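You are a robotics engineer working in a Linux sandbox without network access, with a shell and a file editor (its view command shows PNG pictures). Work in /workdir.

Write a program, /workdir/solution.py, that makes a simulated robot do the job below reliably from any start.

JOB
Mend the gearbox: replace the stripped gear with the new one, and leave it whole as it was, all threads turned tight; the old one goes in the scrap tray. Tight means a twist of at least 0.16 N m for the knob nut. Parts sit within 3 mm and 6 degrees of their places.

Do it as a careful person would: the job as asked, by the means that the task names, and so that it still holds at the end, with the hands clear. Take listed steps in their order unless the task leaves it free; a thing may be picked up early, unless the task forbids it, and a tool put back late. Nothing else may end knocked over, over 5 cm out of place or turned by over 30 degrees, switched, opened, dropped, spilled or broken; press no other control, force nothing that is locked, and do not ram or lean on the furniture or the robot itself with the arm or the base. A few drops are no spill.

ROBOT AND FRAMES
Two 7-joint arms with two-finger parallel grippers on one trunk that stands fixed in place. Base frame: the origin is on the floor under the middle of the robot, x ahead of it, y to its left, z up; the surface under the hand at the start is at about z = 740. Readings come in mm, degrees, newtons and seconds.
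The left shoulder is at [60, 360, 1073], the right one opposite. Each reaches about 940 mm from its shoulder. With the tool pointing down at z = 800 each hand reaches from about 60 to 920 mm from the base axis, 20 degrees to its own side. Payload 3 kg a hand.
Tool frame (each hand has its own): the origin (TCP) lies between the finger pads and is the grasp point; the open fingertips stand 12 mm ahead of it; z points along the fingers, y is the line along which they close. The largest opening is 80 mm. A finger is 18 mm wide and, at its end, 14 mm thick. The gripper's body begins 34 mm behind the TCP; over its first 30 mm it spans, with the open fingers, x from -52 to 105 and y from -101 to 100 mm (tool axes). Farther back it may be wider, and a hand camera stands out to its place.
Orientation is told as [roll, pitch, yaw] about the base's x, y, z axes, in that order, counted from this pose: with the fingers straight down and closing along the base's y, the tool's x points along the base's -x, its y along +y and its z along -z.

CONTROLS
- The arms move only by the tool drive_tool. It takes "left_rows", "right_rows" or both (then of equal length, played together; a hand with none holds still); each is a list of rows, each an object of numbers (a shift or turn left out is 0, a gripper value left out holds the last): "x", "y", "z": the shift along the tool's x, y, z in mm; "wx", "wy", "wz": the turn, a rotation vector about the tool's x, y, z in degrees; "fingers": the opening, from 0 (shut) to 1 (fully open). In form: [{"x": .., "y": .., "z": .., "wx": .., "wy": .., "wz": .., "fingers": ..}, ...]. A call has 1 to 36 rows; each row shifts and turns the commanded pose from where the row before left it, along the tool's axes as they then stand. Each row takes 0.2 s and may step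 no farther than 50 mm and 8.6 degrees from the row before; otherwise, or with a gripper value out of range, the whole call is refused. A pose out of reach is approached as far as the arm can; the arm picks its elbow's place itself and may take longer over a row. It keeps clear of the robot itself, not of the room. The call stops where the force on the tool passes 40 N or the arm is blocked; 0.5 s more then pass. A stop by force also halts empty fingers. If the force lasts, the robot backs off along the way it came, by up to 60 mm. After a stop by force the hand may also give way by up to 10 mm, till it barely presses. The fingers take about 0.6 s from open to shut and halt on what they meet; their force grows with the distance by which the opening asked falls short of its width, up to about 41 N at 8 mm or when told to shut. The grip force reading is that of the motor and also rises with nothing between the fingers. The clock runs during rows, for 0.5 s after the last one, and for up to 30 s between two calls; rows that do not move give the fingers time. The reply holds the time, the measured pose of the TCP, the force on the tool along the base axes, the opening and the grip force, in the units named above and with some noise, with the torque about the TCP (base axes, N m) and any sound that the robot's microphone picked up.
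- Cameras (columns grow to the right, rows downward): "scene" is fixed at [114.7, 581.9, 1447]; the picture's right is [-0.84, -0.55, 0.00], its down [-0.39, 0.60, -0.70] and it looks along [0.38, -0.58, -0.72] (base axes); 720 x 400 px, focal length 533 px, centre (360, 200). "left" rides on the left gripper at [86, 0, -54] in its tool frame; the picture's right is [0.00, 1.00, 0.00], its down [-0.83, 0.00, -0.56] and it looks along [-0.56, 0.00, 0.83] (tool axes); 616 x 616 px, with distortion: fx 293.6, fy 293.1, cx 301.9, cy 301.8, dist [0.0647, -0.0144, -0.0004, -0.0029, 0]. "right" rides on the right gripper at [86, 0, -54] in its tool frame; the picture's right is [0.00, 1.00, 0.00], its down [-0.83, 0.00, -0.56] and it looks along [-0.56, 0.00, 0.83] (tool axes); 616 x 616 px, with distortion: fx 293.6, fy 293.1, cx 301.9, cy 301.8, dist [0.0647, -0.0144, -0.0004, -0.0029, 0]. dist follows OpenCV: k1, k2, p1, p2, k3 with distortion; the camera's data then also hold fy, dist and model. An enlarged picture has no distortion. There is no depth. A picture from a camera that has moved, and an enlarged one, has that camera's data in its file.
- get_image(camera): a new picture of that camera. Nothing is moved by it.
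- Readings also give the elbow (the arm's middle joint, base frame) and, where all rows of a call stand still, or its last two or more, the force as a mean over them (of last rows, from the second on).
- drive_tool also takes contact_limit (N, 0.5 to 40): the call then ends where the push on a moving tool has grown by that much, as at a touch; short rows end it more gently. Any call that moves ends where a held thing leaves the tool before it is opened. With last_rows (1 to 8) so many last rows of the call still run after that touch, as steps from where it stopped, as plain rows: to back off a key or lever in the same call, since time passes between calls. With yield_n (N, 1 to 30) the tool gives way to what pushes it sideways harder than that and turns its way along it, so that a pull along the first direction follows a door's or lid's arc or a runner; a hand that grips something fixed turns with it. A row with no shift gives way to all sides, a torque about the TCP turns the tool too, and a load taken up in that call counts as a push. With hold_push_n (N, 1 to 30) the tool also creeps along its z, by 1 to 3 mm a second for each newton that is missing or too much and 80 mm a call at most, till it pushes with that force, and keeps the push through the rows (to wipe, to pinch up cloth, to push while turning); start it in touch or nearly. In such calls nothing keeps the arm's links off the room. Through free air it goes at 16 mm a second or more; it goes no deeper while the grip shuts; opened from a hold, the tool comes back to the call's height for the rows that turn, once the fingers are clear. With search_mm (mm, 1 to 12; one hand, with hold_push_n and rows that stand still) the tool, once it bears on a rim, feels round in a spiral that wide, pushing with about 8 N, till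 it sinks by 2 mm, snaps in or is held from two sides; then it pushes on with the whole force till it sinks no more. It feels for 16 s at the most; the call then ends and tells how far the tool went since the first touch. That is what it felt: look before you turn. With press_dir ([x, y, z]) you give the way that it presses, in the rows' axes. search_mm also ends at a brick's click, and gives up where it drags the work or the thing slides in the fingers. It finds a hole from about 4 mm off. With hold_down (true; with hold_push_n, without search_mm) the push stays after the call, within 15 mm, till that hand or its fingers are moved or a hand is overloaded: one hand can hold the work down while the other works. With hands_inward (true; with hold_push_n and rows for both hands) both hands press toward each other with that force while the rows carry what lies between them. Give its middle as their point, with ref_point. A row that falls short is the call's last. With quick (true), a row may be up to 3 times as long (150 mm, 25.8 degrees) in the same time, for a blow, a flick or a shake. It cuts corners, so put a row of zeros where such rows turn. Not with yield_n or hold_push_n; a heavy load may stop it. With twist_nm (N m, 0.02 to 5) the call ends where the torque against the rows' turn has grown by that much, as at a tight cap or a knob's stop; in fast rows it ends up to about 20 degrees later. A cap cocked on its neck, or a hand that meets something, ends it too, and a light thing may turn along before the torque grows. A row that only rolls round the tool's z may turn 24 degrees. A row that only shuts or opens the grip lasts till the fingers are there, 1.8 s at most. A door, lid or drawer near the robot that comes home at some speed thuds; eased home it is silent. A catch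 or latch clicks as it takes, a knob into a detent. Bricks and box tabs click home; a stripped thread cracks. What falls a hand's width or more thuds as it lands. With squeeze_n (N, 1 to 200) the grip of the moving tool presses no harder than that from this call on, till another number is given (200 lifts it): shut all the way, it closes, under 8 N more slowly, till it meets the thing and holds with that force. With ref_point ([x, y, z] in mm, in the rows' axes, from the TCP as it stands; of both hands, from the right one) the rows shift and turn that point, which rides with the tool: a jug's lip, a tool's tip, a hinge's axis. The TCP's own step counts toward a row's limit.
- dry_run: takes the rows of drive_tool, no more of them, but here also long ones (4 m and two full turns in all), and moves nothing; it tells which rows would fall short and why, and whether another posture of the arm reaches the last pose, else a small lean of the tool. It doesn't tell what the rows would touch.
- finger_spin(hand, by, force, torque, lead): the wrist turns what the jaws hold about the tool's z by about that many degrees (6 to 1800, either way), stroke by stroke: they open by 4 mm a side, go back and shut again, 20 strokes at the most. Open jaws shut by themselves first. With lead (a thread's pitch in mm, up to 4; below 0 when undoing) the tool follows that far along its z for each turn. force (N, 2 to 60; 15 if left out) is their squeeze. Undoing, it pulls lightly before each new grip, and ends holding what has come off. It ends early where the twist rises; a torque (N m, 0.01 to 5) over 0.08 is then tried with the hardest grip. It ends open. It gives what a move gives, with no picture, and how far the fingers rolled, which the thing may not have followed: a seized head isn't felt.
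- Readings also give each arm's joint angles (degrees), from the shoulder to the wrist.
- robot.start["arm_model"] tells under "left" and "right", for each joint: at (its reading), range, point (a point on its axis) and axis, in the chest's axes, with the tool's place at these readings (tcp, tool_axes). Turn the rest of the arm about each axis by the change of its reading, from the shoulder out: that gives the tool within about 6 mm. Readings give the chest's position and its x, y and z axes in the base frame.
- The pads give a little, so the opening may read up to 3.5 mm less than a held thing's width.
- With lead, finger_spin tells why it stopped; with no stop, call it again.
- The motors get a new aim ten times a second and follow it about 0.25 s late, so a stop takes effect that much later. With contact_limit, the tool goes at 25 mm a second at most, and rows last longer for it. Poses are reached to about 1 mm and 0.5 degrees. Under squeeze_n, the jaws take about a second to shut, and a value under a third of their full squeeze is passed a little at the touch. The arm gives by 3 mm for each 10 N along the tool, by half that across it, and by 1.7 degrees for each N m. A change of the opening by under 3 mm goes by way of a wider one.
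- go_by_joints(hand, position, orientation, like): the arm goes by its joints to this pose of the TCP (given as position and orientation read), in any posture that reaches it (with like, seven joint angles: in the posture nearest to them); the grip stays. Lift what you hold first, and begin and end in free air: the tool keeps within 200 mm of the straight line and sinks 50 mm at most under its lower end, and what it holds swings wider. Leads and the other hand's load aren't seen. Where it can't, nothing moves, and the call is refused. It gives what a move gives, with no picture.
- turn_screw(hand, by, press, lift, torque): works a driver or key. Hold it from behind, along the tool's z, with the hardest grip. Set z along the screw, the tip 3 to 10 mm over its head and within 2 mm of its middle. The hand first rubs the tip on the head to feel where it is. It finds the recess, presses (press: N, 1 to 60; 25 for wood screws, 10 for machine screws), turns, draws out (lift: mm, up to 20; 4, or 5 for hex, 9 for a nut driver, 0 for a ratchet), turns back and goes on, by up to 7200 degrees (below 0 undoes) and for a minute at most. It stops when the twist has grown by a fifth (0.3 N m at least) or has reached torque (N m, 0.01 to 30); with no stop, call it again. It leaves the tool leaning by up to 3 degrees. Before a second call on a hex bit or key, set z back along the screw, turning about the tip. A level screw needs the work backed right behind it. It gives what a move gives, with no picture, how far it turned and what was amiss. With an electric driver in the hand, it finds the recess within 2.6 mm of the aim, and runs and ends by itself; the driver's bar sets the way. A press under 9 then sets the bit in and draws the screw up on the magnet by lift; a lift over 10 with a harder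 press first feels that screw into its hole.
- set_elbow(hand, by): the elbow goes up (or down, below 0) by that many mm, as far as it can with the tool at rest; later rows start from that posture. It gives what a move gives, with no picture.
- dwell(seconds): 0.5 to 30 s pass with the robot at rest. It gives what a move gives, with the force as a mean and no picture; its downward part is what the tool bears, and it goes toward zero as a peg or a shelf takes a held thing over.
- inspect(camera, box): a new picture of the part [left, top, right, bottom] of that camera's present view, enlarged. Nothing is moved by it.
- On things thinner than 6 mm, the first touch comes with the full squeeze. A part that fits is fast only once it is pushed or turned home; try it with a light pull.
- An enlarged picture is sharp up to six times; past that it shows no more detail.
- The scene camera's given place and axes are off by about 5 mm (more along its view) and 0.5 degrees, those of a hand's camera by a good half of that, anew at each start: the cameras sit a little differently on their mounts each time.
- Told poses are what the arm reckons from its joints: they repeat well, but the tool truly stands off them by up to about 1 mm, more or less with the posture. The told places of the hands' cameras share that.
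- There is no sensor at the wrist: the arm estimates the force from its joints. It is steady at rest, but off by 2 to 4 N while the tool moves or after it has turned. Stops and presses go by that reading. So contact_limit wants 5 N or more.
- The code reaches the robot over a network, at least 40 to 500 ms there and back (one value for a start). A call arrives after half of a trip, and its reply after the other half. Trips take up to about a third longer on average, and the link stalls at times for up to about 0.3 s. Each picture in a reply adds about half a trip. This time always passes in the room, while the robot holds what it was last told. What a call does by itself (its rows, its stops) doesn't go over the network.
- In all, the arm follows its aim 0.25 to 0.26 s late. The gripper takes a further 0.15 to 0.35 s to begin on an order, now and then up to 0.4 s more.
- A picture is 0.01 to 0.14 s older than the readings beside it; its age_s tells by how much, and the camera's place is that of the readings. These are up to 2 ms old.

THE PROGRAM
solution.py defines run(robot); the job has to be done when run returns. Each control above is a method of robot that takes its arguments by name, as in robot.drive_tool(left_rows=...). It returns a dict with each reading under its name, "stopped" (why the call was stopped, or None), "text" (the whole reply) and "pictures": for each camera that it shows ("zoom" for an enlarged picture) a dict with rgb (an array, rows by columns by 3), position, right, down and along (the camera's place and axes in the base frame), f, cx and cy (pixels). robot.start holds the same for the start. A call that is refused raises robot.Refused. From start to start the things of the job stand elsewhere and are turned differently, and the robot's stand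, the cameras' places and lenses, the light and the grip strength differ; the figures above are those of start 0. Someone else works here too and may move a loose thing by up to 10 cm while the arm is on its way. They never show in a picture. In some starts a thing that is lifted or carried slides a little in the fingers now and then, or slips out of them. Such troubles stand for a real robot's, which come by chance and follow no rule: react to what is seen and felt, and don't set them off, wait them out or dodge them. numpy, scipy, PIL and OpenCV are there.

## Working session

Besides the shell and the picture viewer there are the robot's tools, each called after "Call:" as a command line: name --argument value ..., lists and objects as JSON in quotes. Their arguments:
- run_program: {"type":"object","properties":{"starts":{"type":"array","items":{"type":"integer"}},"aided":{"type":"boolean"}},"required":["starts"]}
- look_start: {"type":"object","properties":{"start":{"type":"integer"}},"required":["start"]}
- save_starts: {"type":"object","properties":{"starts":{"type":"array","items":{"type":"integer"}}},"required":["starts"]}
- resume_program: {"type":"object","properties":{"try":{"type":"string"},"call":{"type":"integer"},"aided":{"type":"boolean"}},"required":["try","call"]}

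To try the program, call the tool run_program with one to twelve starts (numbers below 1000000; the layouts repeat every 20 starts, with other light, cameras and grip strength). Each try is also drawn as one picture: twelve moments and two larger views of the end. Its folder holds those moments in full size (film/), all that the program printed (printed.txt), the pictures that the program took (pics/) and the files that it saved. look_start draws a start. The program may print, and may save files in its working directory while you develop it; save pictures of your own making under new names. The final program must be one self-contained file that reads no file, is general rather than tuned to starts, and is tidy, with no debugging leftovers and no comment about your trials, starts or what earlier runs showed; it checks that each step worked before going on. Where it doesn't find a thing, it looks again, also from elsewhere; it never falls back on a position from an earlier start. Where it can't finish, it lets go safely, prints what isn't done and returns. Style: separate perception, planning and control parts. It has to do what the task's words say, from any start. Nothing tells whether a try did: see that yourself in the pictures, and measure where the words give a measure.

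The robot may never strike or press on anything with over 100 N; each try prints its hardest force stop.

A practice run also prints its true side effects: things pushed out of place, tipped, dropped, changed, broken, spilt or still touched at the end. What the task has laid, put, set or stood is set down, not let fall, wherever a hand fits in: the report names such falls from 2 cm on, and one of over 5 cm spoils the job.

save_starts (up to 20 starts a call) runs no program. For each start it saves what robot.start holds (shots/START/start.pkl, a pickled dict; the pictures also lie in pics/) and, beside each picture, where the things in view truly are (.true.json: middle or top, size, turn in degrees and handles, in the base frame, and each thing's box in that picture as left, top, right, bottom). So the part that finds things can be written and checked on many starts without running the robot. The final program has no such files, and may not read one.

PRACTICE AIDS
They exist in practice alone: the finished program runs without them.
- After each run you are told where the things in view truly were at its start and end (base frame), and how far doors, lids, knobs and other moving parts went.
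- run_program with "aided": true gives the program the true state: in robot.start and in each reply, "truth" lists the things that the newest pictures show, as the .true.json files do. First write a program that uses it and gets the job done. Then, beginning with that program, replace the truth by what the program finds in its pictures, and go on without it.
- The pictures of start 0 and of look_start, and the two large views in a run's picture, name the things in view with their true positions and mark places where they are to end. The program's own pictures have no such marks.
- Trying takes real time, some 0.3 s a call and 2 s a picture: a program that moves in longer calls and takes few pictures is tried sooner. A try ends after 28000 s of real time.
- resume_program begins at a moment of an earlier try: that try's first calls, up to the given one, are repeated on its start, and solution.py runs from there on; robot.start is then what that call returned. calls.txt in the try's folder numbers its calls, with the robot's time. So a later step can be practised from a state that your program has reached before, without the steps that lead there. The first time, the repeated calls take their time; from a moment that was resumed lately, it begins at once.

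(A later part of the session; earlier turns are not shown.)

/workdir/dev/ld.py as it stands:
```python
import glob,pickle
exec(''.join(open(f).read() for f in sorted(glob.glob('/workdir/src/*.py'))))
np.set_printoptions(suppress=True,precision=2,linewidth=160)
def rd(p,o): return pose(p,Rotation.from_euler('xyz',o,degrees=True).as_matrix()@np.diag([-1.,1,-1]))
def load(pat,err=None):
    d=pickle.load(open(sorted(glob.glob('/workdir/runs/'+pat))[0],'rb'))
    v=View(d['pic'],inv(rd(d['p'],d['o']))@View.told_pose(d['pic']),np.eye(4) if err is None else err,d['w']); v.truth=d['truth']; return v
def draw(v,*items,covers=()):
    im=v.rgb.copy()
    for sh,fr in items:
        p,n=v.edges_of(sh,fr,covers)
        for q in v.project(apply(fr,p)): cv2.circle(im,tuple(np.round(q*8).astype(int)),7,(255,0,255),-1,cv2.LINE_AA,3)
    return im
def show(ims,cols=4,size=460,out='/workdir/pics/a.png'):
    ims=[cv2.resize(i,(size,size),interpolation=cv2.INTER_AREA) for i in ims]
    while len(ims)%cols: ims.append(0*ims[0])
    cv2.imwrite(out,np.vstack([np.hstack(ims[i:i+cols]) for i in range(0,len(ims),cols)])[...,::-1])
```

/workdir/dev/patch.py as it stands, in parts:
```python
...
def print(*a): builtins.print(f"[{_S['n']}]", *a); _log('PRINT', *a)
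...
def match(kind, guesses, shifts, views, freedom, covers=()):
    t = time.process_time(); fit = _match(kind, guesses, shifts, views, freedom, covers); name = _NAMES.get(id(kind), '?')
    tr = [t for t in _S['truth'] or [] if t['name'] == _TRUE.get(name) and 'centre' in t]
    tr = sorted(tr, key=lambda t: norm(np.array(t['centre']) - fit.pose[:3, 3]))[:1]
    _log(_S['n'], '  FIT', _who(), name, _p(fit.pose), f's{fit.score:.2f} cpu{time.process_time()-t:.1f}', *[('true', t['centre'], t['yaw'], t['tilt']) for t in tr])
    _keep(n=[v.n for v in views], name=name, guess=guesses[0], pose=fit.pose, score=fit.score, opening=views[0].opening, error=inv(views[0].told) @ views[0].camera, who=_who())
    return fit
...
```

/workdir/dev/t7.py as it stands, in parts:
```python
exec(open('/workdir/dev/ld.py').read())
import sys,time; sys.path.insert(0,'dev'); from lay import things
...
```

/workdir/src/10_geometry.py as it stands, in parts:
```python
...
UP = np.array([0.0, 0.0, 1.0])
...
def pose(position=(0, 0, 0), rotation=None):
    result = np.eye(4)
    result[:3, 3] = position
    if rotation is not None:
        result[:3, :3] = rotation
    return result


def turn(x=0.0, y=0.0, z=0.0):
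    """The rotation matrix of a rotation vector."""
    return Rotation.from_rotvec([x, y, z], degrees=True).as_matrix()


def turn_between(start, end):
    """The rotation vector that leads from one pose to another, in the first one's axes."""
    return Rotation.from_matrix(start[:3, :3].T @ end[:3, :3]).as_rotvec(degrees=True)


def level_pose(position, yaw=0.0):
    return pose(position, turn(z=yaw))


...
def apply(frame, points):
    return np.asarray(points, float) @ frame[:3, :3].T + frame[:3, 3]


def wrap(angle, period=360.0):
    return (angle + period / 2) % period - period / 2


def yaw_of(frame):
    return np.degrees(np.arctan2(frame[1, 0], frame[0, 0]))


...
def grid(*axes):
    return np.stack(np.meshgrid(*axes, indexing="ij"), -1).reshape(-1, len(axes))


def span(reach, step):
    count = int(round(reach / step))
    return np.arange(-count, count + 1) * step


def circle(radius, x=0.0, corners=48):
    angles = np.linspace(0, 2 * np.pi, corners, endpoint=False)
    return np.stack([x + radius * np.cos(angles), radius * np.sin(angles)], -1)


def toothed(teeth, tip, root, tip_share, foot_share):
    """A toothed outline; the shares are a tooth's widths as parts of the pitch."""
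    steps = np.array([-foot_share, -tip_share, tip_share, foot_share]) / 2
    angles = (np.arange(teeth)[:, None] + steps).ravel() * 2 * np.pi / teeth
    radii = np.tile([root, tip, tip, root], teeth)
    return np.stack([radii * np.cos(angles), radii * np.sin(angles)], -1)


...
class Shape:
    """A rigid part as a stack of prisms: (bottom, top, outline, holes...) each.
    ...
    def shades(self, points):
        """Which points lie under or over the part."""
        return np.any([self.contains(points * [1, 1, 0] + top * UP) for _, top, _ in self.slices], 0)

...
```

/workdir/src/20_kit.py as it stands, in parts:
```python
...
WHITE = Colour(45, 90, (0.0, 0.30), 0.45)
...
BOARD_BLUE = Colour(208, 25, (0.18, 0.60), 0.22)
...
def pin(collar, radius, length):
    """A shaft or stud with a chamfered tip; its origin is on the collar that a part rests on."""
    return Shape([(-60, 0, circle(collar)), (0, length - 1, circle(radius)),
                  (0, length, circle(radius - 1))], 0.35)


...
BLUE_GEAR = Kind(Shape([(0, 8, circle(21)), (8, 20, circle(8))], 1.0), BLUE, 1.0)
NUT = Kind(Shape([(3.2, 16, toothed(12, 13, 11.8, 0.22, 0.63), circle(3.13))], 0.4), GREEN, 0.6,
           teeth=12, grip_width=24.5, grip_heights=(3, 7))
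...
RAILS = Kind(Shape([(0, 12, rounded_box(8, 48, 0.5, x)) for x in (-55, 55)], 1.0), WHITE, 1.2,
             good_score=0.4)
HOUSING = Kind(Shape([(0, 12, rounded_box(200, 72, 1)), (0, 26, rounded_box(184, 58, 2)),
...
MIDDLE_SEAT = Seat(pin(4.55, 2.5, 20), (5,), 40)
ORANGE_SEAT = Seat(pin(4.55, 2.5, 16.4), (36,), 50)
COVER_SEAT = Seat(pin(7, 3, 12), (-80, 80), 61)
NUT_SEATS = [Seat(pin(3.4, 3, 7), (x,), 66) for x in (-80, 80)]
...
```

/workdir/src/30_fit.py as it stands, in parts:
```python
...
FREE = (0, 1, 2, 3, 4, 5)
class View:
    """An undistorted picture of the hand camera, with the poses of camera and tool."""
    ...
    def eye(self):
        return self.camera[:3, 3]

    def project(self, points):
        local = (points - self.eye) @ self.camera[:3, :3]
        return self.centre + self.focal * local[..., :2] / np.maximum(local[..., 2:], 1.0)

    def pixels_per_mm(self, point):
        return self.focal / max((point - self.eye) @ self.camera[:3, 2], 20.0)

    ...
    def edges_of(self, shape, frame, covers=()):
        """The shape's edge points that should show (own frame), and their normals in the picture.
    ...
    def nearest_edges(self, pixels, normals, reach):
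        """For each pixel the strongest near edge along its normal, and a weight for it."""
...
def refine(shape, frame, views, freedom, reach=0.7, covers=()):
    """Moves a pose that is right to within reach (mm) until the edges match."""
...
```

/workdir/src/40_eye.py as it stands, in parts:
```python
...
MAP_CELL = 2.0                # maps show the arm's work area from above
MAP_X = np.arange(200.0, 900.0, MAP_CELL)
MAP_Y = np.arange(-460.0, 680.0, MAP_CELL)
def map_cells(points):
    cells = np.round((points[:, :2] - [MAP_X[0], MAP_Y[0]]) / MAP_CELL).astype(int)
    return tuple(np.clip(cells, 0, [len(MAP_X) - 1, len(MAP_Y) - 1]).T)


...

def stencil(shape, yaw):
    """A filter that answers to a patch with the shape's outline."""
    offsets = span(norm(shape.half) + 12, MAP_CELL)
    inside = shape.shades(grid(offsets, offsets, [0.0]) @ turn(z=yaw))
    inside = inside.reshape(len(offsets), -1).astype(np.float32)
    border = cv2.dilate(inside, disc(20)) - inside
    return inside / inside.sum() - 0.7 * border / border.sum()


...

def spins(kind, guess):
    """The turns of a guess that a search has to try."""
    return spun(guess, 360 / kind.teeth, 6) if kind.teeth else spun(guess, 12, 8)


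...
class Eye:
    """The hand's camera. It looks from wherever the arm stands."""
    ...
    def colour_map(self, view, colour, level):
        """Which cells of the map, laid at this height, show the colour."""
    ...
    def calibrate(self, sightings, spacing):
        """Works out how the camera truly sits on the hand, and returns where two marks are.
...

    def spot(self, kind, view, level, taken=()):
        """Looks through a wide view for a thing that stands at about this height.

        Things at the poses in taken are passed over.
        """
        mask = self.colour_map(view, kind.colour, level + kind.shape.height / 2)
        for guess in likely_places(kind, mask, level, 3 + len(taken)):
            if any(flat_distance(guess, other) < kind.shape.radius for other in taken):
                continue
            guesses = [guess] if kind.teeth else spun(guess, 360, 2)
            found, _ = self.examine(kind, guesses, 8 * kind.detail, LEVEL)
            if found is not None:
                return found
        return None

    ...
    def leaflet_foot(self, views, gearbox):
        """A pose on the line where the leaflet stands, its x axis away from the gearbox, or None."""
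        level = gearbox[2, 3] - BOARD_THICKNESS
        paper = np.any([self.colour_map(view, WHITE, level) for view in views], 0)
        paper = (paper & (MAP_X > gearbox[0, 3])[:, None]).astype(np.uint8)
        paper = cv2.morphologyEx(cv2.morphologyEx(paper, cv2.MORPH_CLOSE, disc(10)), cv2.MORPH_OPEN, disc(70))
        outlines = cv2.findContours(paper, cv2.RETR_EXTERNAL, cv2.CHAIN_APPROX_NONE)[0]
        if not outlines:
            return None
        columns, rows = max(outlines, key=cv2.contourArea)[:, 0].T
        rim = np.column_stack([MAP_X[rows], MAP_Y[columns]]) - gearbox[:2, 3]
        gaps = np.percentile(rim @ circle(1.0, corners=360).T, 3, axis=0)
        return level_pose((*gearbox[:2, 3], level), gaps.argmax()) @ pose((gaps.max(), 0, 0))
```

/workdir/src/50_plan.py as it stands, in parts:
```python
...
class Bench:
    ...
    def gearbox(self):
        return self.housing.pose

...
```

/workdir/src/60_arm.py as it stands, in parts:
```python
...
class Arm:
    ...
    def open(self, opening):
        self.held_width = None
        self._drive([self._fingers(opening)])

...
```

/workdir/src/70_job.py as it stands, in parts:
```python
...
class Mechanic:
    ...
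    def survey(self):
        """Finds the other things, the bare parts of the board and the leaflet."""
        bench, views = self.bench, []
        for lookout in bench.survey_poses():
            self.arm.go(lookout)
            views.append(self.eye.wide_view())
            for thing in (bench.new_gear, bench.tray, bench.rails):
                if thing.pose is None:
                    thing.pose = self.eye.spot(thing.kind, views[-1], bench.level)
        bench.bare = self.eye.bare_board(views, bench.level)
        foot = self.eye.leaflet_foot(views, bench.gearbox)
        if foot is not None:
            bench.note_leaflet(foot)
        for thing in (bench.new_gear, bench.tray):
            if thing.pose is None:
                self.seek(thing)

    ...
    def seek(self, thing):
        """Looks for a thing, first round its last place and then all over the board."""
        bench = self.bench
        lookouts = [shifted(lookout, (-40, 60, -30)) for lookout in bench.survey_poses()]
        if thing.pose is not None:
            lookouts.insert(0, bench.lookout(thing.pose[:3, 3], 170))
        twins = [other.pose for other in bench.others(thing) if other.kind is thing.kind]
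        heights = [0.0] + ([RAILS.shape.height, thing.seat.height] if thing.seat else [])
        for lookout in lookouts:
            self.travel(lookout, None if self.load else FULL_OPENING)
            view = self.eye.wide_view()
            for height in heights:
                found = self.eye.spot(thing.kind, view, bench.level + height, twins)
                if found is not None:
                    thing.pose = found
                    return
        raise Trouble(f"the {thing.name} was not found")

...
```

```bash
cd /workdir; for s in 0 12; do grep -E 'FIT|CAL|LEAF' runs/009_start$s/log.txt | sed -e 's/examine<//' -e 's/  */ /g' -e "s/('true', //" -e 's/\.0\([],)]\)/\1/g' | cut -c1-170 | awk -v s=$s 's==0 || /CAL|LEAF|spot|comes|in_hand/'; done; grep -v FIT runs/009_start0/log.txt | tail -22 | sed -e 's/  */ /g' -e 's/\.0\([],)]\)/\1/g' -e 's/, /,/g'| cut -c1-160
```

```text
6 FIT spot<find_gearbox COVER [462.22, 95.28, 810.45] y-90.1 t0.0 s0.75 cpu0.4 [463, 100, 813], -90, 0)
8 FIT _sight_nuts<find_gearbox NUT [461.33, 175.24, 816.76] y-80.7 t0.0 s0.78 cpu0.3 [463, 180, 824], -90, 0)
9 FIT _sight_nuts<find_gearbox NUT [461.08, 15.81, 816.62] y-110.8 t0.0 s0.78 cpu0.3 [463, 20, 824], -90, 0)
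11 FIT _sight_nuts<find_gearbox NUT [459.27, 180.36, 817.8] y-110.7 t0.0 s0.92 cpu0.3 [463, 180, 824], -90, 0)
12 FIT _sight_nuts<find_gearbox NUT [459.16, 21.26, 817.99] y-80.7 t0.0 s0.60 cpu0.2 [463, 20, 824], -90, 0)
14 FIT _sight_nuts<find_gearbox NUT [459.36, 180.75, 816.64] y-110.8 t0.0 s0.83 cpu0.4 [463, 180, 824], -90, 0)
15 FIT _sight_nuts<find_gearbox NUT [459.1, 21.43, 816.8] y-80.7 t0.0 s0.71 cpu0.3 [463, 20, 824], -90, 0)
17 FIT _sight_nuts<find_gearbox NUT [459.19, 181.35, 815.97] y-110.8 t0.0 s0.77 cpu0.3 [463, 180, 824], -90, 0)
18 FIT _sight_nuts<find_gearbox NUT [458.93, 23.19, 816.51] y-80.8 t0.0 s0.70 cpu0.3 [463, 20, 824], -90, 0)
20 FIT _sight_nuts<find_gearbox NUT [464.98, 182.67, 816.82] y-110.8 t0.0 s0.76 cpu0.3 [463, 180, 824], -90, 0)
21 FIT _sight_nuts<find_gearbox NUT [464.7, 23.28, 816.28] y-80.7 t0.0 s0.80 cpu0.3 [463, 20, 824], -90, 0)
 CAL 10 [[463.03975207762244, 179.15918867940474, 831.4153009805412], [463.0145770819874, 19.47345706888794, 831.2994408146265]] [3.5 0.97 1.98] [ 0.09 0.12 -0.02] gains 
25 FIT spot<survey NEW_GEAR [245.61, -55.33, 749.27] y-91.8 t0.0 s0.02 cpu0.4 [401, 326, 759], -96, 0)
26 FIT spot<survey NEW_GEAR [250.12, -189.49, 748.61] y-69.4 t0.0 s0.01 cpu0.4 [401, 326, 759], -96, 0)
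27 FIT spot<survey NEW_GEAR [247.12, -234.53, 748.13] y54.0 t0.0 s0.03 cpu0.4 [401, 326, 759], -96, 0)
28 FIT spot<survey TRAY [477.91, -135.67, 748.48] y90.0 t0.0 s0.88 cpu0.3 [478, -135, 763], -90, 0)
29 FIT spot<survey RAILS [649.88, -99.89, 750.09] y-116.2 t0.0 s0.40 cpu0.3
30 FIT spot<survey RAILS [655.83, 11.03, 749.86] y79.2 t0.0 s0.30 cpu0.2
31 FIT spot<survey RAILS [874.17, -346.41, 747.41] y-112.2 t0.0 s0.24 cpu0.2
34 FIT spot<survey NEW_GEAR [251.74, -70.96, 752.76] y16.2 t0.0 s0.02 cpu0.4 [401, 326, 759], -96, 0)
35 FIT spot<survey NEW_GEAR [252.58, -23.37, 751.65] y79.0 t0.0 s0.01 cpu0.4 [401, 326, 759], -96, 0)
36 FIT spot<survey NEW_GEAR [606.52, 252.53, 749.42] y-64.1 t0.0 s0.02 cpu0.4 [401, 326, 759], -96, 0)
37 FIT spot<survey RAILS [347.88, 78.58, 748.5] y90.0 t0.0 s0.93 cpu0.2
38 FIT spot<survey RAILS [624.11, 211.22, 749.14] y-85.5 t0.0 s0.40 cpu0.2
41 FIT spot<survey NEW_GEAR [401.09, 325.12, 749.3] y-36.1 t0.0 s0.79 cpu0.4 [401, 326, 759], -96, 0)
 LEAFLET [657.26, 112.9, 739.36] y4.0 t0.0 [24, 33, 40]
44 FIT see<take NUT [462.95, 178.96, 815.05] y-80.6 t0.3 s0.74 cpu0.2 [463, 180, 824], -90, 0)
45 FIT see<_aim_at NUT [462.92, 179.32, 815.22] y9.3 t0.0 s0.73 cpu0.1 [463, 180, 824], -90, 0)
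48 FIT see<_aim_at NUT [463.09, 179.01, 815.24] y9.4 t0.0 s0.64 cpu0.1 [463, 180, 824], -90, 0)
51 FIT see<_aim_at NUT [462.86, 178.76, 815.93] y19.8 t0.0 s0.65 cpu0.1 [463, 180, 824], 100, 0)
54 FIT see<_aim_at NUT [463.1, 178.59, 816.3] y31.6 t0.0 s0.62 cpu0.1 [463, 179, 825], -68, 0)
57 FIT see<_aim_at NUT [463.44, 178.89, 816.97] y38.0 t0.0 s0.64 cpu0.1 [463, 179, 825], 118, 0)
60 FIT see<_aim_at NUT [463.33, 178.86, 817.31] y46.0 t0.0 s0.66 cpu0.1 [463, 180, 826], -53, 0)
63 FIT see<_aim_at NUT [463.49, 178.9, 817.81] y25.0 t0.0 s0.63 cpu0.1 [463, 180, 827], 136, 0)
66 FIT see<_aim_at NUT [463.43, 178.89, 818.35] y35.4 t0.0 s0.64 cpu0.1 [463, 179, 827], -34, 0)
69 FIT see<_aim_at NUT [463.44, 179.18, 819.05] y16.3 t0.0 s0.66 cpu0.1 [463, 180, 828], 157, 0)
72 FIT see<_aim_at NUT [463.59, 178.71, 819.36] y22.3 t0.0 s0.64 cpu0.1 [463, 180, 828], -17, 0)
75 FIT see<_aim_at NUT [462.99, 178.7, 819.92] y22.8 t0.0 s0.66 cpu0.1 [463, 179, 829], 163, 0)
78 FIT see<_aim_at NUT [462.69, 178.74, 820.49] y23.4 t0.0 s0.65 cpu0.1 [463, 179, 829], -16, 0)
81 FIT see<_aim_at NUT [462.77, 178.87, 820.87] y31.0 t0.0 s0.63 cpu0.1 [463, 179, 830], 172, 0)
83 FIT see<_comes_free COVER [463.18, 98.65, 809.88] y-90.2 t0.2 s0.76 cpu0.2 [463, 99, 813], -90, 0)
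85 FIT see<_comes_free COVER [462.97, 98.67, 809.65] y-90.2 t0.2 s0.76 cpu0.1 [463, 99, 813], -90, 0)
88 FIT in_hand<see_load<_lift NUT [464.86, 178.12, 850.38] y40.5 t0.7 s0.64 cpu0.1 [463, 179, 860], 1, 1)
91 FIT in_hand<see_load<_lower_onto NUT [478.06, 264.06, 772.06] y-55.0 t0.2 s0.65 cpu0.1 [478, 267, 782], -94, 1)
93 FIT in_hand<see_load<_lower_onto NUT [478.54, 265.31, 749.06] y-55.1 t0.2 s0.66 cpu0.1 [479, 267, 759], -94, 1)
6 FIT spot<find_gearbox COVER [465.68, 96.02, 804.35] y-90.0 t0.0 s0.76 cpu0.3 [463, 100, 813], -90, 0)
 CAL 9 [[464.0080354054621, 178.64569572127098, 830.821752781352], [464.42688229935544, 18.542814310030035, 831.0392231009371]] [ 1.81 -0.09 -5.23] [-0.16 -0.13 -0.12] ga
25 FIT spot<survey NEW_GEAR [240.32, -55.58, 750.58] y-89.2 t0.0 s0.02 cpu0.4 [558, 78, 759], -121, 0)
26 FIT spot<survey NEW_GEAR [243.47, -236.52, 748.41] y-65.6 t0.0 s0.02 cpu0.4 [558, 78, 759], -121, 0)
27 FIT spot<survey NEW_GEAR [241.81, -187.93, 747.89] y71.2 t0.0 s0.01 cpu0.4 [558, 78, 759], -121, 0)
28 FIT spot<survey TRAY [457.13, -73.35, 747.89] y168.2 t0.0 s0.89 cpu0.2 [457, -71, 763], -12, 0)
29 FIT spot<survey RAILS [870.18, -353.79, 748.93] y-109.1 t0.0 s0.18 cpu0.2
30 FIT spot<survey RAILS [648.8, -71.43, 750.94] y-114.1 t0.0 s0.43 cpu0.3
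33 FIT spot<survey NEW_GEAR [558.78, 76.63, 749.54] y-36.1 t0.0 s0.79 cpu0.4 [558, 78, 759], -121, 0)
 LEAFLET [682.99, 113.89, 738.93] y4.0 t0.0 [24, 32, 35]
77 FIT see<_comes_free COVER [464.93, 97.95, 809.75] y-90.1 t0.3 s0.77 cpu0.2 [464, 99, 813], -90, 0)
79 FIT see<_comes_free COVER [464.89, 98.02, 809.74] y-90.0 t0.2 s0.78 cpu0.2 [463, 99, 813], -90, 0)
82 FIT in_hand<see_load<_lift NUT [467.79, 177.51, 849.94] y8.1 t1.0 s0.64 cpu0.1 [464, 178, 861], -61, 0)
85 FIT in_hand<see_load<_lower_onto NUT [464.38, 263.98, 770.52] y-87.4 t0.5 s0.75 cpu0.1 [463, 267, 781], -157, 1)
87 FIT in_hand<see_load<_lower_onto NUT [463.69, 263.47, 748.69] y-87.3 t0.1 s0.71 cpu0.1 [462, 266, 760], -157, 1)
67 t91.3/196 roll<unscrew<take [463.5,179.6,833.9] [0.1,0,5.8] F [-1.2,0.6,3.5] Tz 0.19 w 24.6 g 15.6 j7 31.3 
68 t94.0/200 roll<unscrew<take [463.6,179.5,834] [0.1,-0.1,175] F [-0.8,-1.4,0.5] Tz 0.0 w 36.7 g 0.1 j7 -149.9 
70 t97.3/209 roll<unscrew<take [462.9,179.4,834.8] [0,0.1,5.6] F [-3.1,-2.3,2.5] Tz 0.26 w 23.8 g 15.1 j7 30.5 
71 t100.2/213 roll<unscrew<take [464,179.4,835.2] [0,0.1,174.8] F [-0.6,-1.6,0.2] Tz 0.0 w 36.7 g 0.1 j7 -149.3 
73 t103.5/222 roll<unscrew<take [462.1,179.1,834.5] [0,0.1,5.7] F [-4.4,0,3.5] Tz 0.07 w 23.8 g 12.2 j7 30.9 
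74 t106.3/226 roll<unscrew<take [462.9,178.5,834.8] [-0.1,0,175.2] F [-0.2,-1.1,0.9] Tz 0.03 w 36.7 g 0.1 j7 -149.3 
76 t109.4/238 roll<unscrew<take [463.2,179.3,835.6] [0.1,0,5.6] F [-3.7,2.2,3.4] Tz -0.04 w 23.8 g 15.7 j7 30.7 
77 t112.2/242 roll<unscrew<take [462.8,178.4,835.9] [-0.2,0.2,174.7] F [-1.6,-1.1,1] Tz -0.02 w 36.7 g 0.0 j7 -149.2 
79 t115.5/252 roll<unscrew<take [462.7,179.3,836.7] [-0.1,0,5.9] F [-3.3,2.7,5.9] Tz 0.13 w 24.6 g 19.6 j7 31.1 
80 t118.3/256 roll<unscrew<take [462.9,178.8,836.3] [0.2,0,175.5] F [-0.2,-1.1,0.4] Tz 0.11 w 36.7 g 0.1 j7 -150.4 
82 t121.6/265 roll<unscrew<take [462.9,179.3,836.8] [-0.2,0.3,5.5] F [-1.6,-0.5,2.3] Tz 0.18 w 25.4 g 20.1 j7 29.7 
84 t123.3/271 _comes_free<unscrew<take [462.4,179.5,840.9] [-0.2,0.3,5.3] F [-1.2,-0.3,2.3] Tz 0.3 w 25.4 g 20.3 j7 29.5 
86 t124.8/274 close<_comes_free<unscrew [462.4,179.5,840.9] [-0.2,0.3,5.3] F [-1.1,-0.3,2.4] Tz 0.3 w 25.0 g 39.8 j7 29.5 
87 t126.6/278 feel_to<_lift<_comes_free [462.9,178.6,867.2] [-0.2,0.3,5.3] F [-0.6,-1.1,1.3] Tz -0.22 w 25.0 g 39.9 j7 29.3 
89 t130.3/285 go<travel<park [479.5,266,866.8] [0,1.1,-89.7] F [0.3,-0.9,-0.4] Tz -0.17 w 25.0 g 39.6 j7 -74.6 
90 t131.7/287 go<travel<park [477.9,266.8,788.8] [0.1,1.1,-90.2] F [-0.1,-2.2,-0.5] Tz -0.29 w 25.0 g 40.0 j7 -72.2 
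92 t134.4/292 feel_to<_lower_onto<park [478.5,266.9,765] [0.3,0.7,-90.2] F [0,0.6,-1] Tz -0.01 w 25.0 g 39.7 j7 -71.9 
94 t136.3/296 open<_let_go<park [478.5,266.8,765.2] [0.3,0.7,-90.2] F [-0.2,0.5,-1] Tz 0.04 w 42.1 g 0.1 j7 -71.9 
95 t137.3/297 go<rise<_let_go [478.4,266.6,797.1] [0.4,0.7,-90.2] F [-0.3,-0.8,-1.8] Tz -0.02 w 42.1 g 0.1 j7 -72.8 
PRINT Stopped: dev stop. Not done: take off the second knob nut; take off the cover; take out the orange gear; lay the stripped gear in the scrap tray; fit the 
96 t138.3/298 open<withdraw [478.4,266.6,797.1] [0.4,0.7,-90.2] F [-0.2,-0.4,-1.7] Tz -0.02 w 54.2 g 0.1 j7 -72.8 
97 t140.3/299 go<withdraw [477.9,266,1040.1] [0.4,0.7,-90.2] F [-0.7,2.1,1.1] Tz -0.11 w 54.2 g 0.1 j7 -77.3 
```

```bash
cd /workdir && cat runs/009_start0/pics/088_zoom.json | tr -d ' \n' | cut -c1-400; echo; cat >> dev/ld.py <<'E'

import json,time
def fits(run):
    out=[]
    with open(f'/workdir/runs/{run}/fits.pkl','rb') as f:
        while True:
            try: out.append(pickle.load(f))
            except EOFError: return out
MOUNT=pose((86.1,0,-53.4),np.array([[0,1,0],[-.8269,0,-.5624],[-.5624,0,.8269]]).T)
def vw(run,n,error=np.eye(4),opening=80):
    b=f'/workdir/runs/{run}/pics/{n:03d}_zoom'; j=json.load(open(b+'.json')); j['rgb']=cv2.imread(b+'.png')[...,::-1]
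    return View(j,MOUNT,error,opening)
def fv(run,n):
    f=[f for f in fits(run) if n in f['n'] and 'pose' in f][-1]; return f,vw(run,n,f['error'],f['opening'])
def eye_for(gains):
    e=Eye.__new__(Eye); e.gains=gains; return e
def shape_named(name): return globals()[name].shape if not name.startswith('PIN') else [s.pin for s in (MIDDLE_SEAT,ORANGE_SEAT,COVER_SEAT,NUT_SEATS[0]) if 'PIN%g'%s.pin.height==name][0]
def drawn(run,n):
    try: f,v=fv(run,n)
    except IndexError: return vw(run,n).rgb
    return draw(v,(shape_named(f['name']),f['pose']))
E
cat > dev/sh.py <<'E'
import sys
exec(open('/workdir/dev/ld.py').read())
ims=[];run=None
for a in sys.argv[3:]:
    if '_' in a: run=a
    else:
        im=drawn(run,int(a)) if a[0]!='r' else vw(run,int(a[1:])).rgb.copy(); cv2.putText(im,a,(5,25),0,.9,(255,255,0),2); ims.append(im)
show(ims,int(sys.argv[1]),int(sys.argv[2]))
E
cat > dev/t8.py <<'E'
exec(open('/workdir/dev/ld.py').read())
run='009_start12'
s=[f for f in fits(run) if f['name']=='survey'][0]; e=eye_for(s['gains']); V=[vw(run,n,s['error']) for n in s['n']]
m=np.dstack([e.colour_map(v,WHITE,740) for v in V]).astype('u1')*255
b=np.dstack([e.colour_map(v,BOARD_BLUE,750) for v in V]).astype('u1')*255
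show([drawn(run,82),drawn(run,85),drawn(run,75),V[0].rgb,V[1].rgb,np.vstack([m,b])],3,560)
E
python dev/t8.py
```

```text
{"position":[549.6,171.1,888.4],"right":[-0.086,-0.9963,-0.0027],"down":[-0.8249,0.0697,0.561],"along":[-0.5588,0.0505,-0.8278],"f":1491.2,"cx":361.9,"cy":-268.5,"age_s":0.032}
Traceback (most recent call last):
  File "/workdir/dev/t8.py", line 6, in <module>
    show([drawn(run,82),drawn(run,85),drawn(run,75),V[0].rgb,V[1].rgb,np.vstack([m,b])],3,560)
          ~~~~~^^^^^^^^
  File "<string>", line 36, in drawn
  File "<string>", line 31, in fv
  File "<string>", line 28, in vw
FileNotFoundError: [Errno 2] No such file or directory: '/workdir/runs/009_start12/pics/082_zoom.json'
```

View /workdir/pics/a.png

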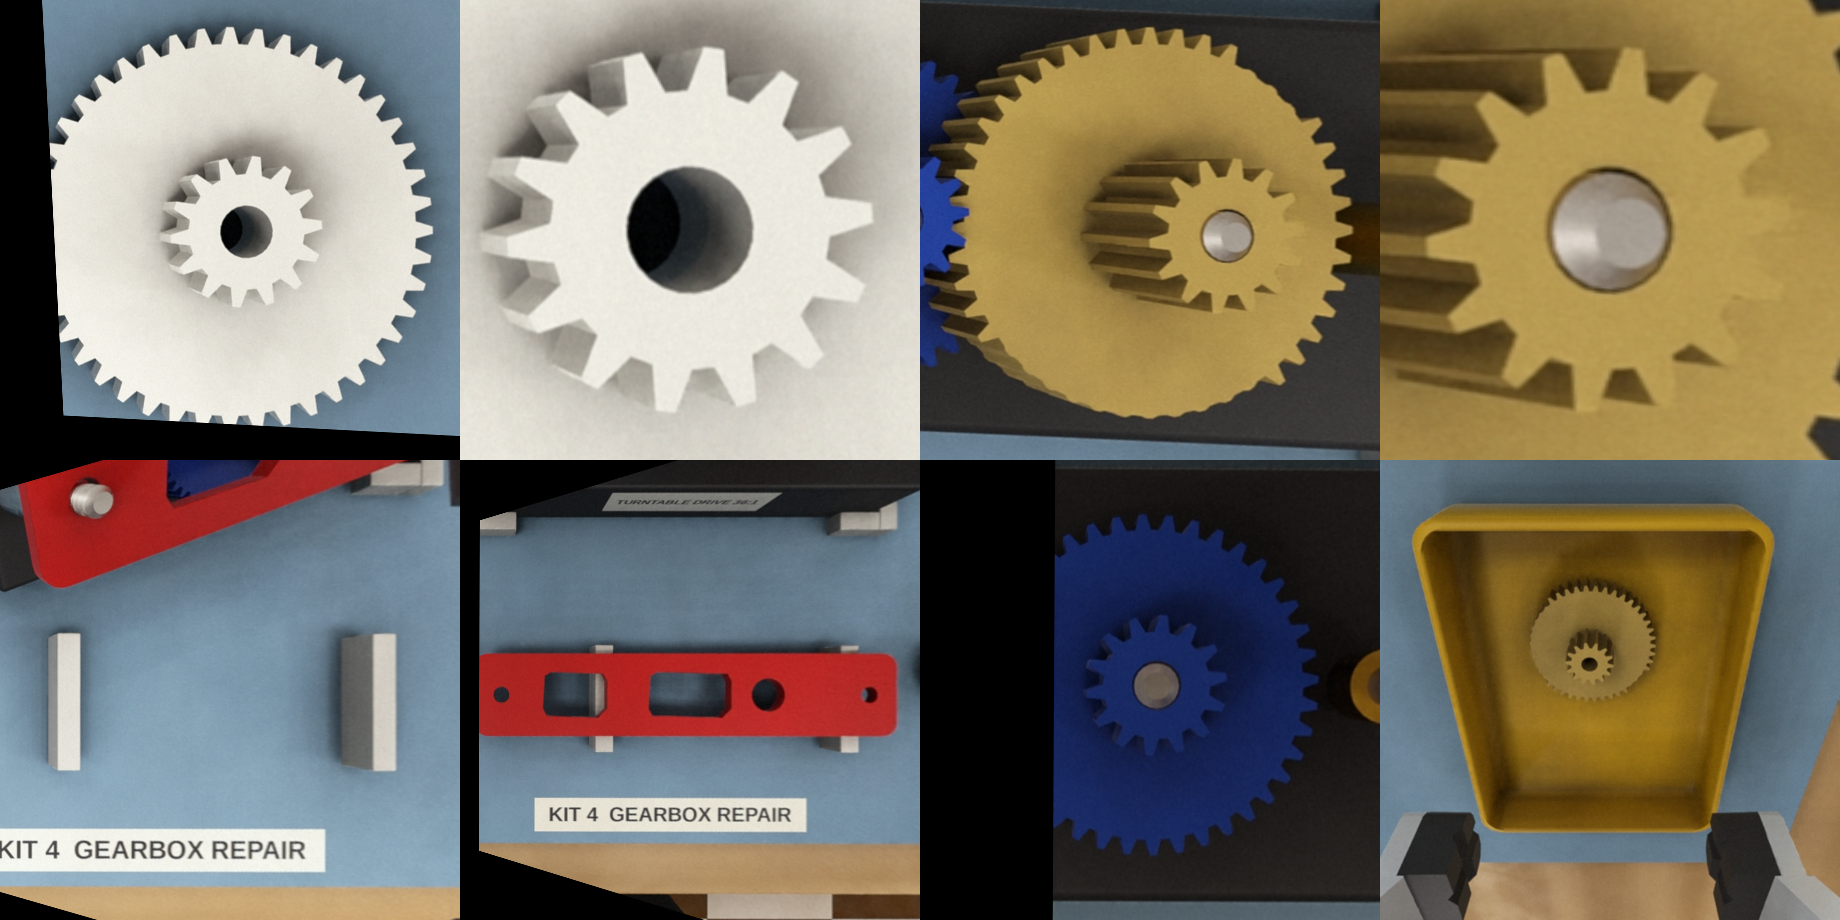

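```bash
cd /workdir && ls runs/009_start12/pics | grep png | tr '\n' ' ' | sed 's/_zoom.png//g'; echo; grep inspect runs/009_start12/calls.txt | cut -d' ' -f1 | tr '\n' ' '; head -8 runs/009_start12/calls.txt; head -8 runs/009_start12/log.txt | cut -c1-150; du -sh runs/009_start12; df -h /workdir | tail -1
```

```text
000_left.png 000_right.png 000_scene.png 006 007 010 011 013 015 017 018 021 022 024 026 030 031 032 033 034 035 036 039 040 042 046 047 051 055 059 063 067 071 075 079 083 087 091 095 097 100 103 107 109 
5 6 8 9 11 12 14 15 17 18 20 21 24 25 26 27 28 29 30 32 33 35 38 39 42 45 48 51 54 57 60 63 66 69 72 75 77 79 82 85 87 1 1.0 s drive_tool
2 4.0 s drive_tool
3 5.1 s drive_tool
4 7.5 s drive_tool
5 7.7 s inspect
6 8.3 s inspect
7 10.8 s drive_tool
8 10.9 s inspect
1 t1.0/1 go<find_gearbox [566.8, -132.4, 1080.6] [0.1, 0.0, -0.1] F [0.1, 0.4, -1.2] Tz -0.07 w 80.1 g 0.1 j7 24.3  
2 t4.0/4 go<find_gearbox [399.8, -480.0, 1079.9] [0.1, 0.0, -0.1] F [0.3, 1.4, -0.7] Tz 0.05 w 80.1 g 0.0 j7 -9.6  
3 t5.1/5 go<find_gearbox [592.8, 349.5, 1079.7] [-0.1, -0.1, 0.0] F [-0.3, 0.9, -0.9] Tz -0.02 w 80.1 g 0.0 j7 1.0  
4 t7.5/8 go<find_gearbox [399.7, 99.7, 1080.4] [-0.1, 0.0, -0.1] F [0.3, -0.4, -1.0] Tz -0.01 w 80.1 g 0.1 j7 30.5  
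6   FIT examine<spot<find_gearbox COVER [465.68, 96.02, 804.35] y-90.0 t0.0 s0.76 cpu0.3 ('true', [463.0, 100.0, 813.0], -90.0, 0)
7 t10.8/14 go<_sight_nuts<find_gearbox [496.0, 97.1, 883.0] [-0.1, 0.0, 0.0] F [0.0, -0.6, 0.7] Tz 0.0 w 80.1 g 0.1 j7 35.7  
8   FIT examine<_sight_nuts<find_gearbox NUT [466.7, 176.93, 810.67] y-110.7 t0.0 s0.83 cpu0.3 ('true', [463.0, 180.0, 824.0], -90.0, 0)
9   FIT examine<_sight_nuts<find_gearbox NUT [466.97, 17.27, 810.79] y-110.5 t0.0 s0.79 cpu0.3 ('true', [463.0, 20.0, 824.0], -90.0, 0)
25M	runs/009_start12
/dev/vda        252G  1.9G   80G   3% /
```

```bash
cd /workdir && python - <<'E'
s=open('dev/ld.py').read()
s=s.replace("b=f'/workdir/runs/{run}/pics/{n:03d}_zoom';","calls=[int(l.split()[0]) for l in open(f'/workdir/runs/{run}/calls.txt') if 'inspect' in l]; files=sorted(glob.glob(f'/workdir/runs/{run}/pics/*_zoom.json'),key=lambda f:int(f.split('/')[-1].split('_')[0])); b=files[calls.index(n)-len(calls)][:-5];")
open('dev/ld.py','w').write(s)
E
python dev/t8.py && echo done
```

```text
done
```

View /workdir/pics/a.png

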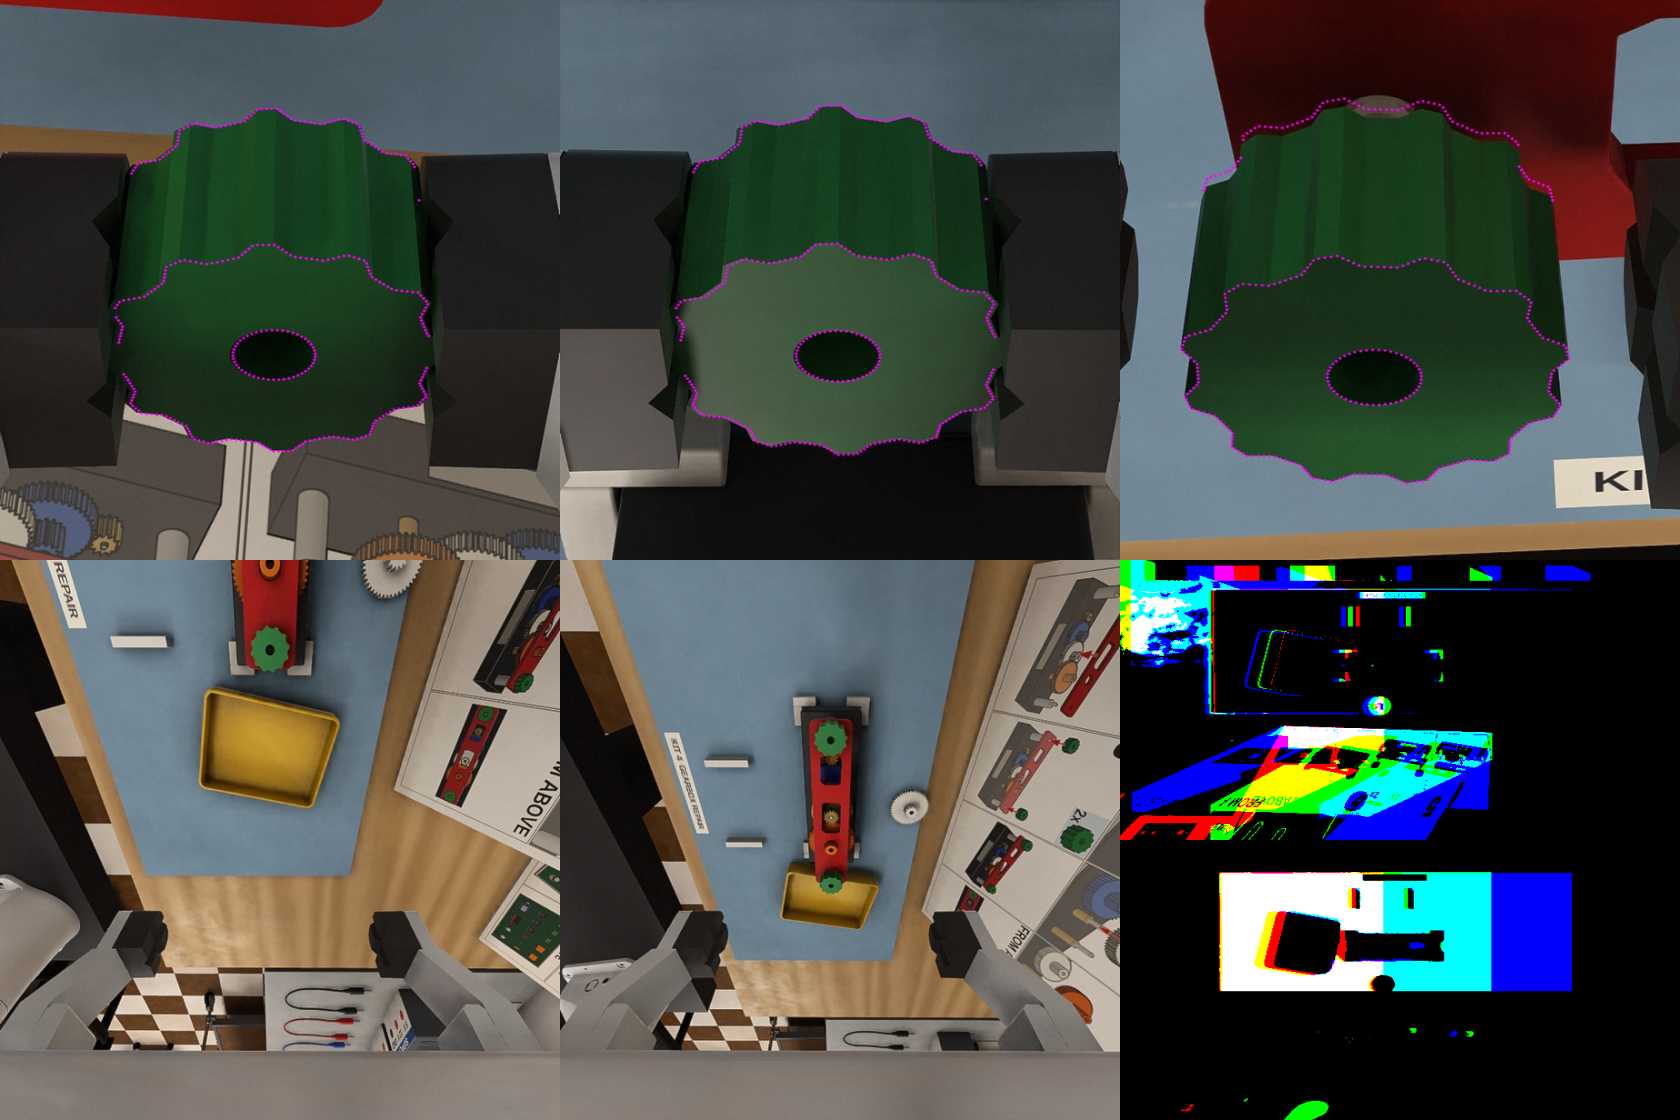

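```bash
cd /workdir && python - <<'E'
s=open('src/40_eye.py').read()
a=s.index('        paper = (paper & (MAP_X'); 
s=s[:a]+'''        gaps, along = np.arange(60.0, 300.0, MAP_CELL), span(300, 4)
        best, best_step = None, 0.2
        for yaw in wrap(yaw_of(gearbox) + 90, 180) + span(20, 0.5):
            across = level_pose((*gearbox[:2, 3], level), yaw)
            whiteness = paper[map_cells(apply(across, grid(gaps, along, [0.0])))].reshape(len(gaps), -1).mean(1)
            steps = whiteness[2:] - 2 * whiteness[:-2]
            if steps.max() > best_step:
                best, best_step = across @ pose((gaps[steps.argmax() + 1], 0, 0)), steps.max()
        return best


'''
a=s.index('def stencil'); b=s.index('def spins')
s=s[:a]+'''def likeness(shape, yaw, mask, board):
    """For each cell, how well a patch of the mask fills the shape's outline; board round it helps."""
    offsets = span(norm(shape.half) + 12, MAP_CELL)
    inside = shape.shades(grid(offsets, offsets, [0.0]) @ turn(z=yaw))
    inside = inside.reshape(len(offsets), -1).astype(np.float32)
    border = cv2.dilate(inside, cv2.getStructuringElement(cv2.MORPH_ELLIPSE, (11, 11))) - inside
    return sum(cv2.filter2D(cells.astype(np.float32), -1, zone / zone.sum(), borderType=cv2.BORDER_CONSTANT)
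               for cells, zone in ((mask, inside), (0.3 * board - 0.7 * mask, border)))


def likely_places(kind, mask, board, level, count):
    """Poses at which a map of the kind's colour shows its outline, the likeliest first."""
    yaws = [0.0] if kind.teeth else np.arange(0.0, 180.0, 5.0)
    scores = np.array([likeness(kind.shape, yaw, mask, board) for yaw in yaws])
    best = scores.max(0)
    for _ in range(count):
        row, column = np.unravel_index(best.argmax(), best.shape)
        if best[row, column] < 0.45:
            return
        yield level_pose((MAP_X[row], MAP_Y[column], level), yaws[scores[:, row, column].argmax()])
        cv2.circle(best, (int(column), int(row)), int(1.5 * kind.shape.radius / MAP_CELL), 0, -1)


'''+s[b:]
s=s.replace('''        mask = self.colour_map(view, kind.colour, level + kind.shape.height / 2)
        for guess in likely_places(kind, mask, level, 3 + len(taken)):''','''        mask, board = (self.colour_map(view, colour, level + kind.shape.height / 2)
                       for colour in (kind.colour, BOARD_BLUE))
        for guess in likely_places(kind, mask, board, level, count + len(taken)):''').replace("def spot(self, kind, view, level, taken=()):","def spot(self, kind, view, level, count=3, taken=()):")
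open('src/40_eye.py','w').write(s)
s=open('src/70_job.py').read()
s=s.replace("views[-1], bench.level)","views[-1], bench.level, 2)").replace("bench.level + height, twins)","bench.level + height, taken=twins)")
open('src/70_job.py','w').write(s)
s=open('src/20_kit.py').read()
s=s.replace("(3.2, 16, toothed","(4, 16, toothed").replace("good_score=0.4)","good_score=0.62)")
open('src/20_kit.py','w').write(s)
E
cat > dev/t9.py <<'E'
exec(open('/workdir/dev/ld.py').read())
D={}
for run in('009_start0','009_start12'):
    s=[f for f in fits(run) if f['name']=='survey'][0]; e=eye_for(s['gains']); V=[vw(run,n,s['error']) for n in s['n']]
    f=e.leaflet_foot(V,s['gearbox']); print('foot',f[:3,3],yaw_of(f))
    D[run]=[(f,vw(run,f['n'][0],f['error'],f['opening'])) for f in fits(run) if f['name']=='NUT']
A=[x for r in D for x in D[r][::2]]
P=[4,13,11.8,.22,.63,3.13]
def mk(P): return Shape([(P[0],16,toothed(12,*P[1:5]),circle(P[5]))],.4)
def cost(P):
    sh=mk(P);c=[]
    for f,v in A:
        T=refine(sh,f['pose'],[v],FREE).pose; p,n=v.edges_of(sh,T); px=v.project(apply(T,p)); k=v.pixels_per_mm(T[:3,3]); t,w=v.nearest_edges(px,n,.3*k); c.append((w*np.minimum(norm(t-px,axis=1)/k,.15)).sum()/w.sum())
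    return np.mean(c)
for f,v in [x for r in D for x in D[r]]: f['pose']=refine(mk(P),f['pose'],[v],FREE,1.5).pose
b=cost(P)
for st in(1,.5):
  for i,d in enumerate([.15,0,.1,.04,.04,.06]):
    for sg in(1,-1):
        while d:
            Q=list(P);Q[i]+=sg*d*st;c=cost(Q)
            if c<b: P,b=Q,c
            else: break
  print(np.round(P,3).tolist(),b)
sh=mk(P)
for run in D:
    S=[]
    for f,v in D[run]:
        if 'sight' in f['who']:
            g=refine(sh,level_pose(f['pose'][:3,3],yaw_of(f['pose'])),[v],FREE); 
            if g.score>.5: S.append((v,int(g.pose[1,3]<100),apply(g.pose,UP*16)))
    m=e.calibrate(S,160); print(len(S),m.ravel(),e.mount_error[:3,3],turn_between(np.eye(4),e.mount_error))
    print(*[apply(v.told@e.mount_error@inv(v.camera),p)-m[i] for v,i,p in S])
    for f,v in D[run][-5:]:
        v.camera=v.told@e.mount_error; g=refine(sh,v.camera@inv(v.told@f['error'])@f['pose'],[v],FREE); print(f['n'],g.pose[:3,3],round(g.score,2),apply(inv(v.tool),g.pose[:3,3]))
E
python dev/t9.py
```

```text
foot [603.01 101.74 739.36] 0.9909671266640316
foot [580.22  98.9  738.93] 0.1498917716086794
[4.0, 13.0, 11.8, 0.22, 0.63, 3.13] 0.022664147131043772
[3.925, 13.0, 11.8, 0.22, 0.63, 3.16] 0.021049544308840602
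10 [463.05 179.18 831.46 463.01  19.38 831.32] [3.53 1.03 1.85] [ 0.1   0.11 -0.02]
[-0.09 -0.16  0.32] [-0.09  0.12  0.08] [0.04 0.1  0.68] [0.07 0.81 0.82] [ 0.05 -0.11  0.21] [ 0.01 -0.16 -0.12] [-0.11  0.16  0.14] [-0.08 -0.09 -0.08] [ 0.05 -0.12  0.03] [0.09 0.16 0.03]
[78] [462.63 178.75 820.55] 0.84 [-0.54 -0.3  15.51]
[81] [462.7  178.87 820.93] 0.85 [-0.01 -0.53 15.14]
[88] [462.63 178.   851.7 ] 0.88 [-0.12  0.02 15.28]
[91] [478.18 266.48 773.54] 0.91 [-0.12 -0.01 15.24]
[93] [478.62 266.83 750.  ] 0.88 [ 0.03  0.02 15.19]
10 [463.96 178.61 830.62 464.47  18.65 830.84] [ 1.77 -0.34 -4.89] [-0.23 -0.11 -0.19]
[-0.05 -0.28 -0.02] [0.04 0.12 0.3 ] [-0.16  0.05  0.41] [-0.23  0.83  0.73] [0.06 0.49 0.41] [-0.03  0.6   0.22] [0.3  0.38 0.33] [ 0.24 -0.11 -0.06] [ 0.04 -0.34  0.36] [0.03 0.12 0.32]
[72] [465.18 178.24 819.94] 0.89 [-0.93  0.13 14.73]
[75] [465.15 178.24 820.51] 0.9 [-0.66 -0.31 16.18]
[82] [465.   177.27 851.26] 0.85 [ 0.4 -0.1 15.1]
[85] [464.4  266.78 771.88] 0.93 [ 0.43 -0.08 15.06]
[87] [463.7  266.34 750.11] 0.91 [ 0.5  -0.08 15.03]
```

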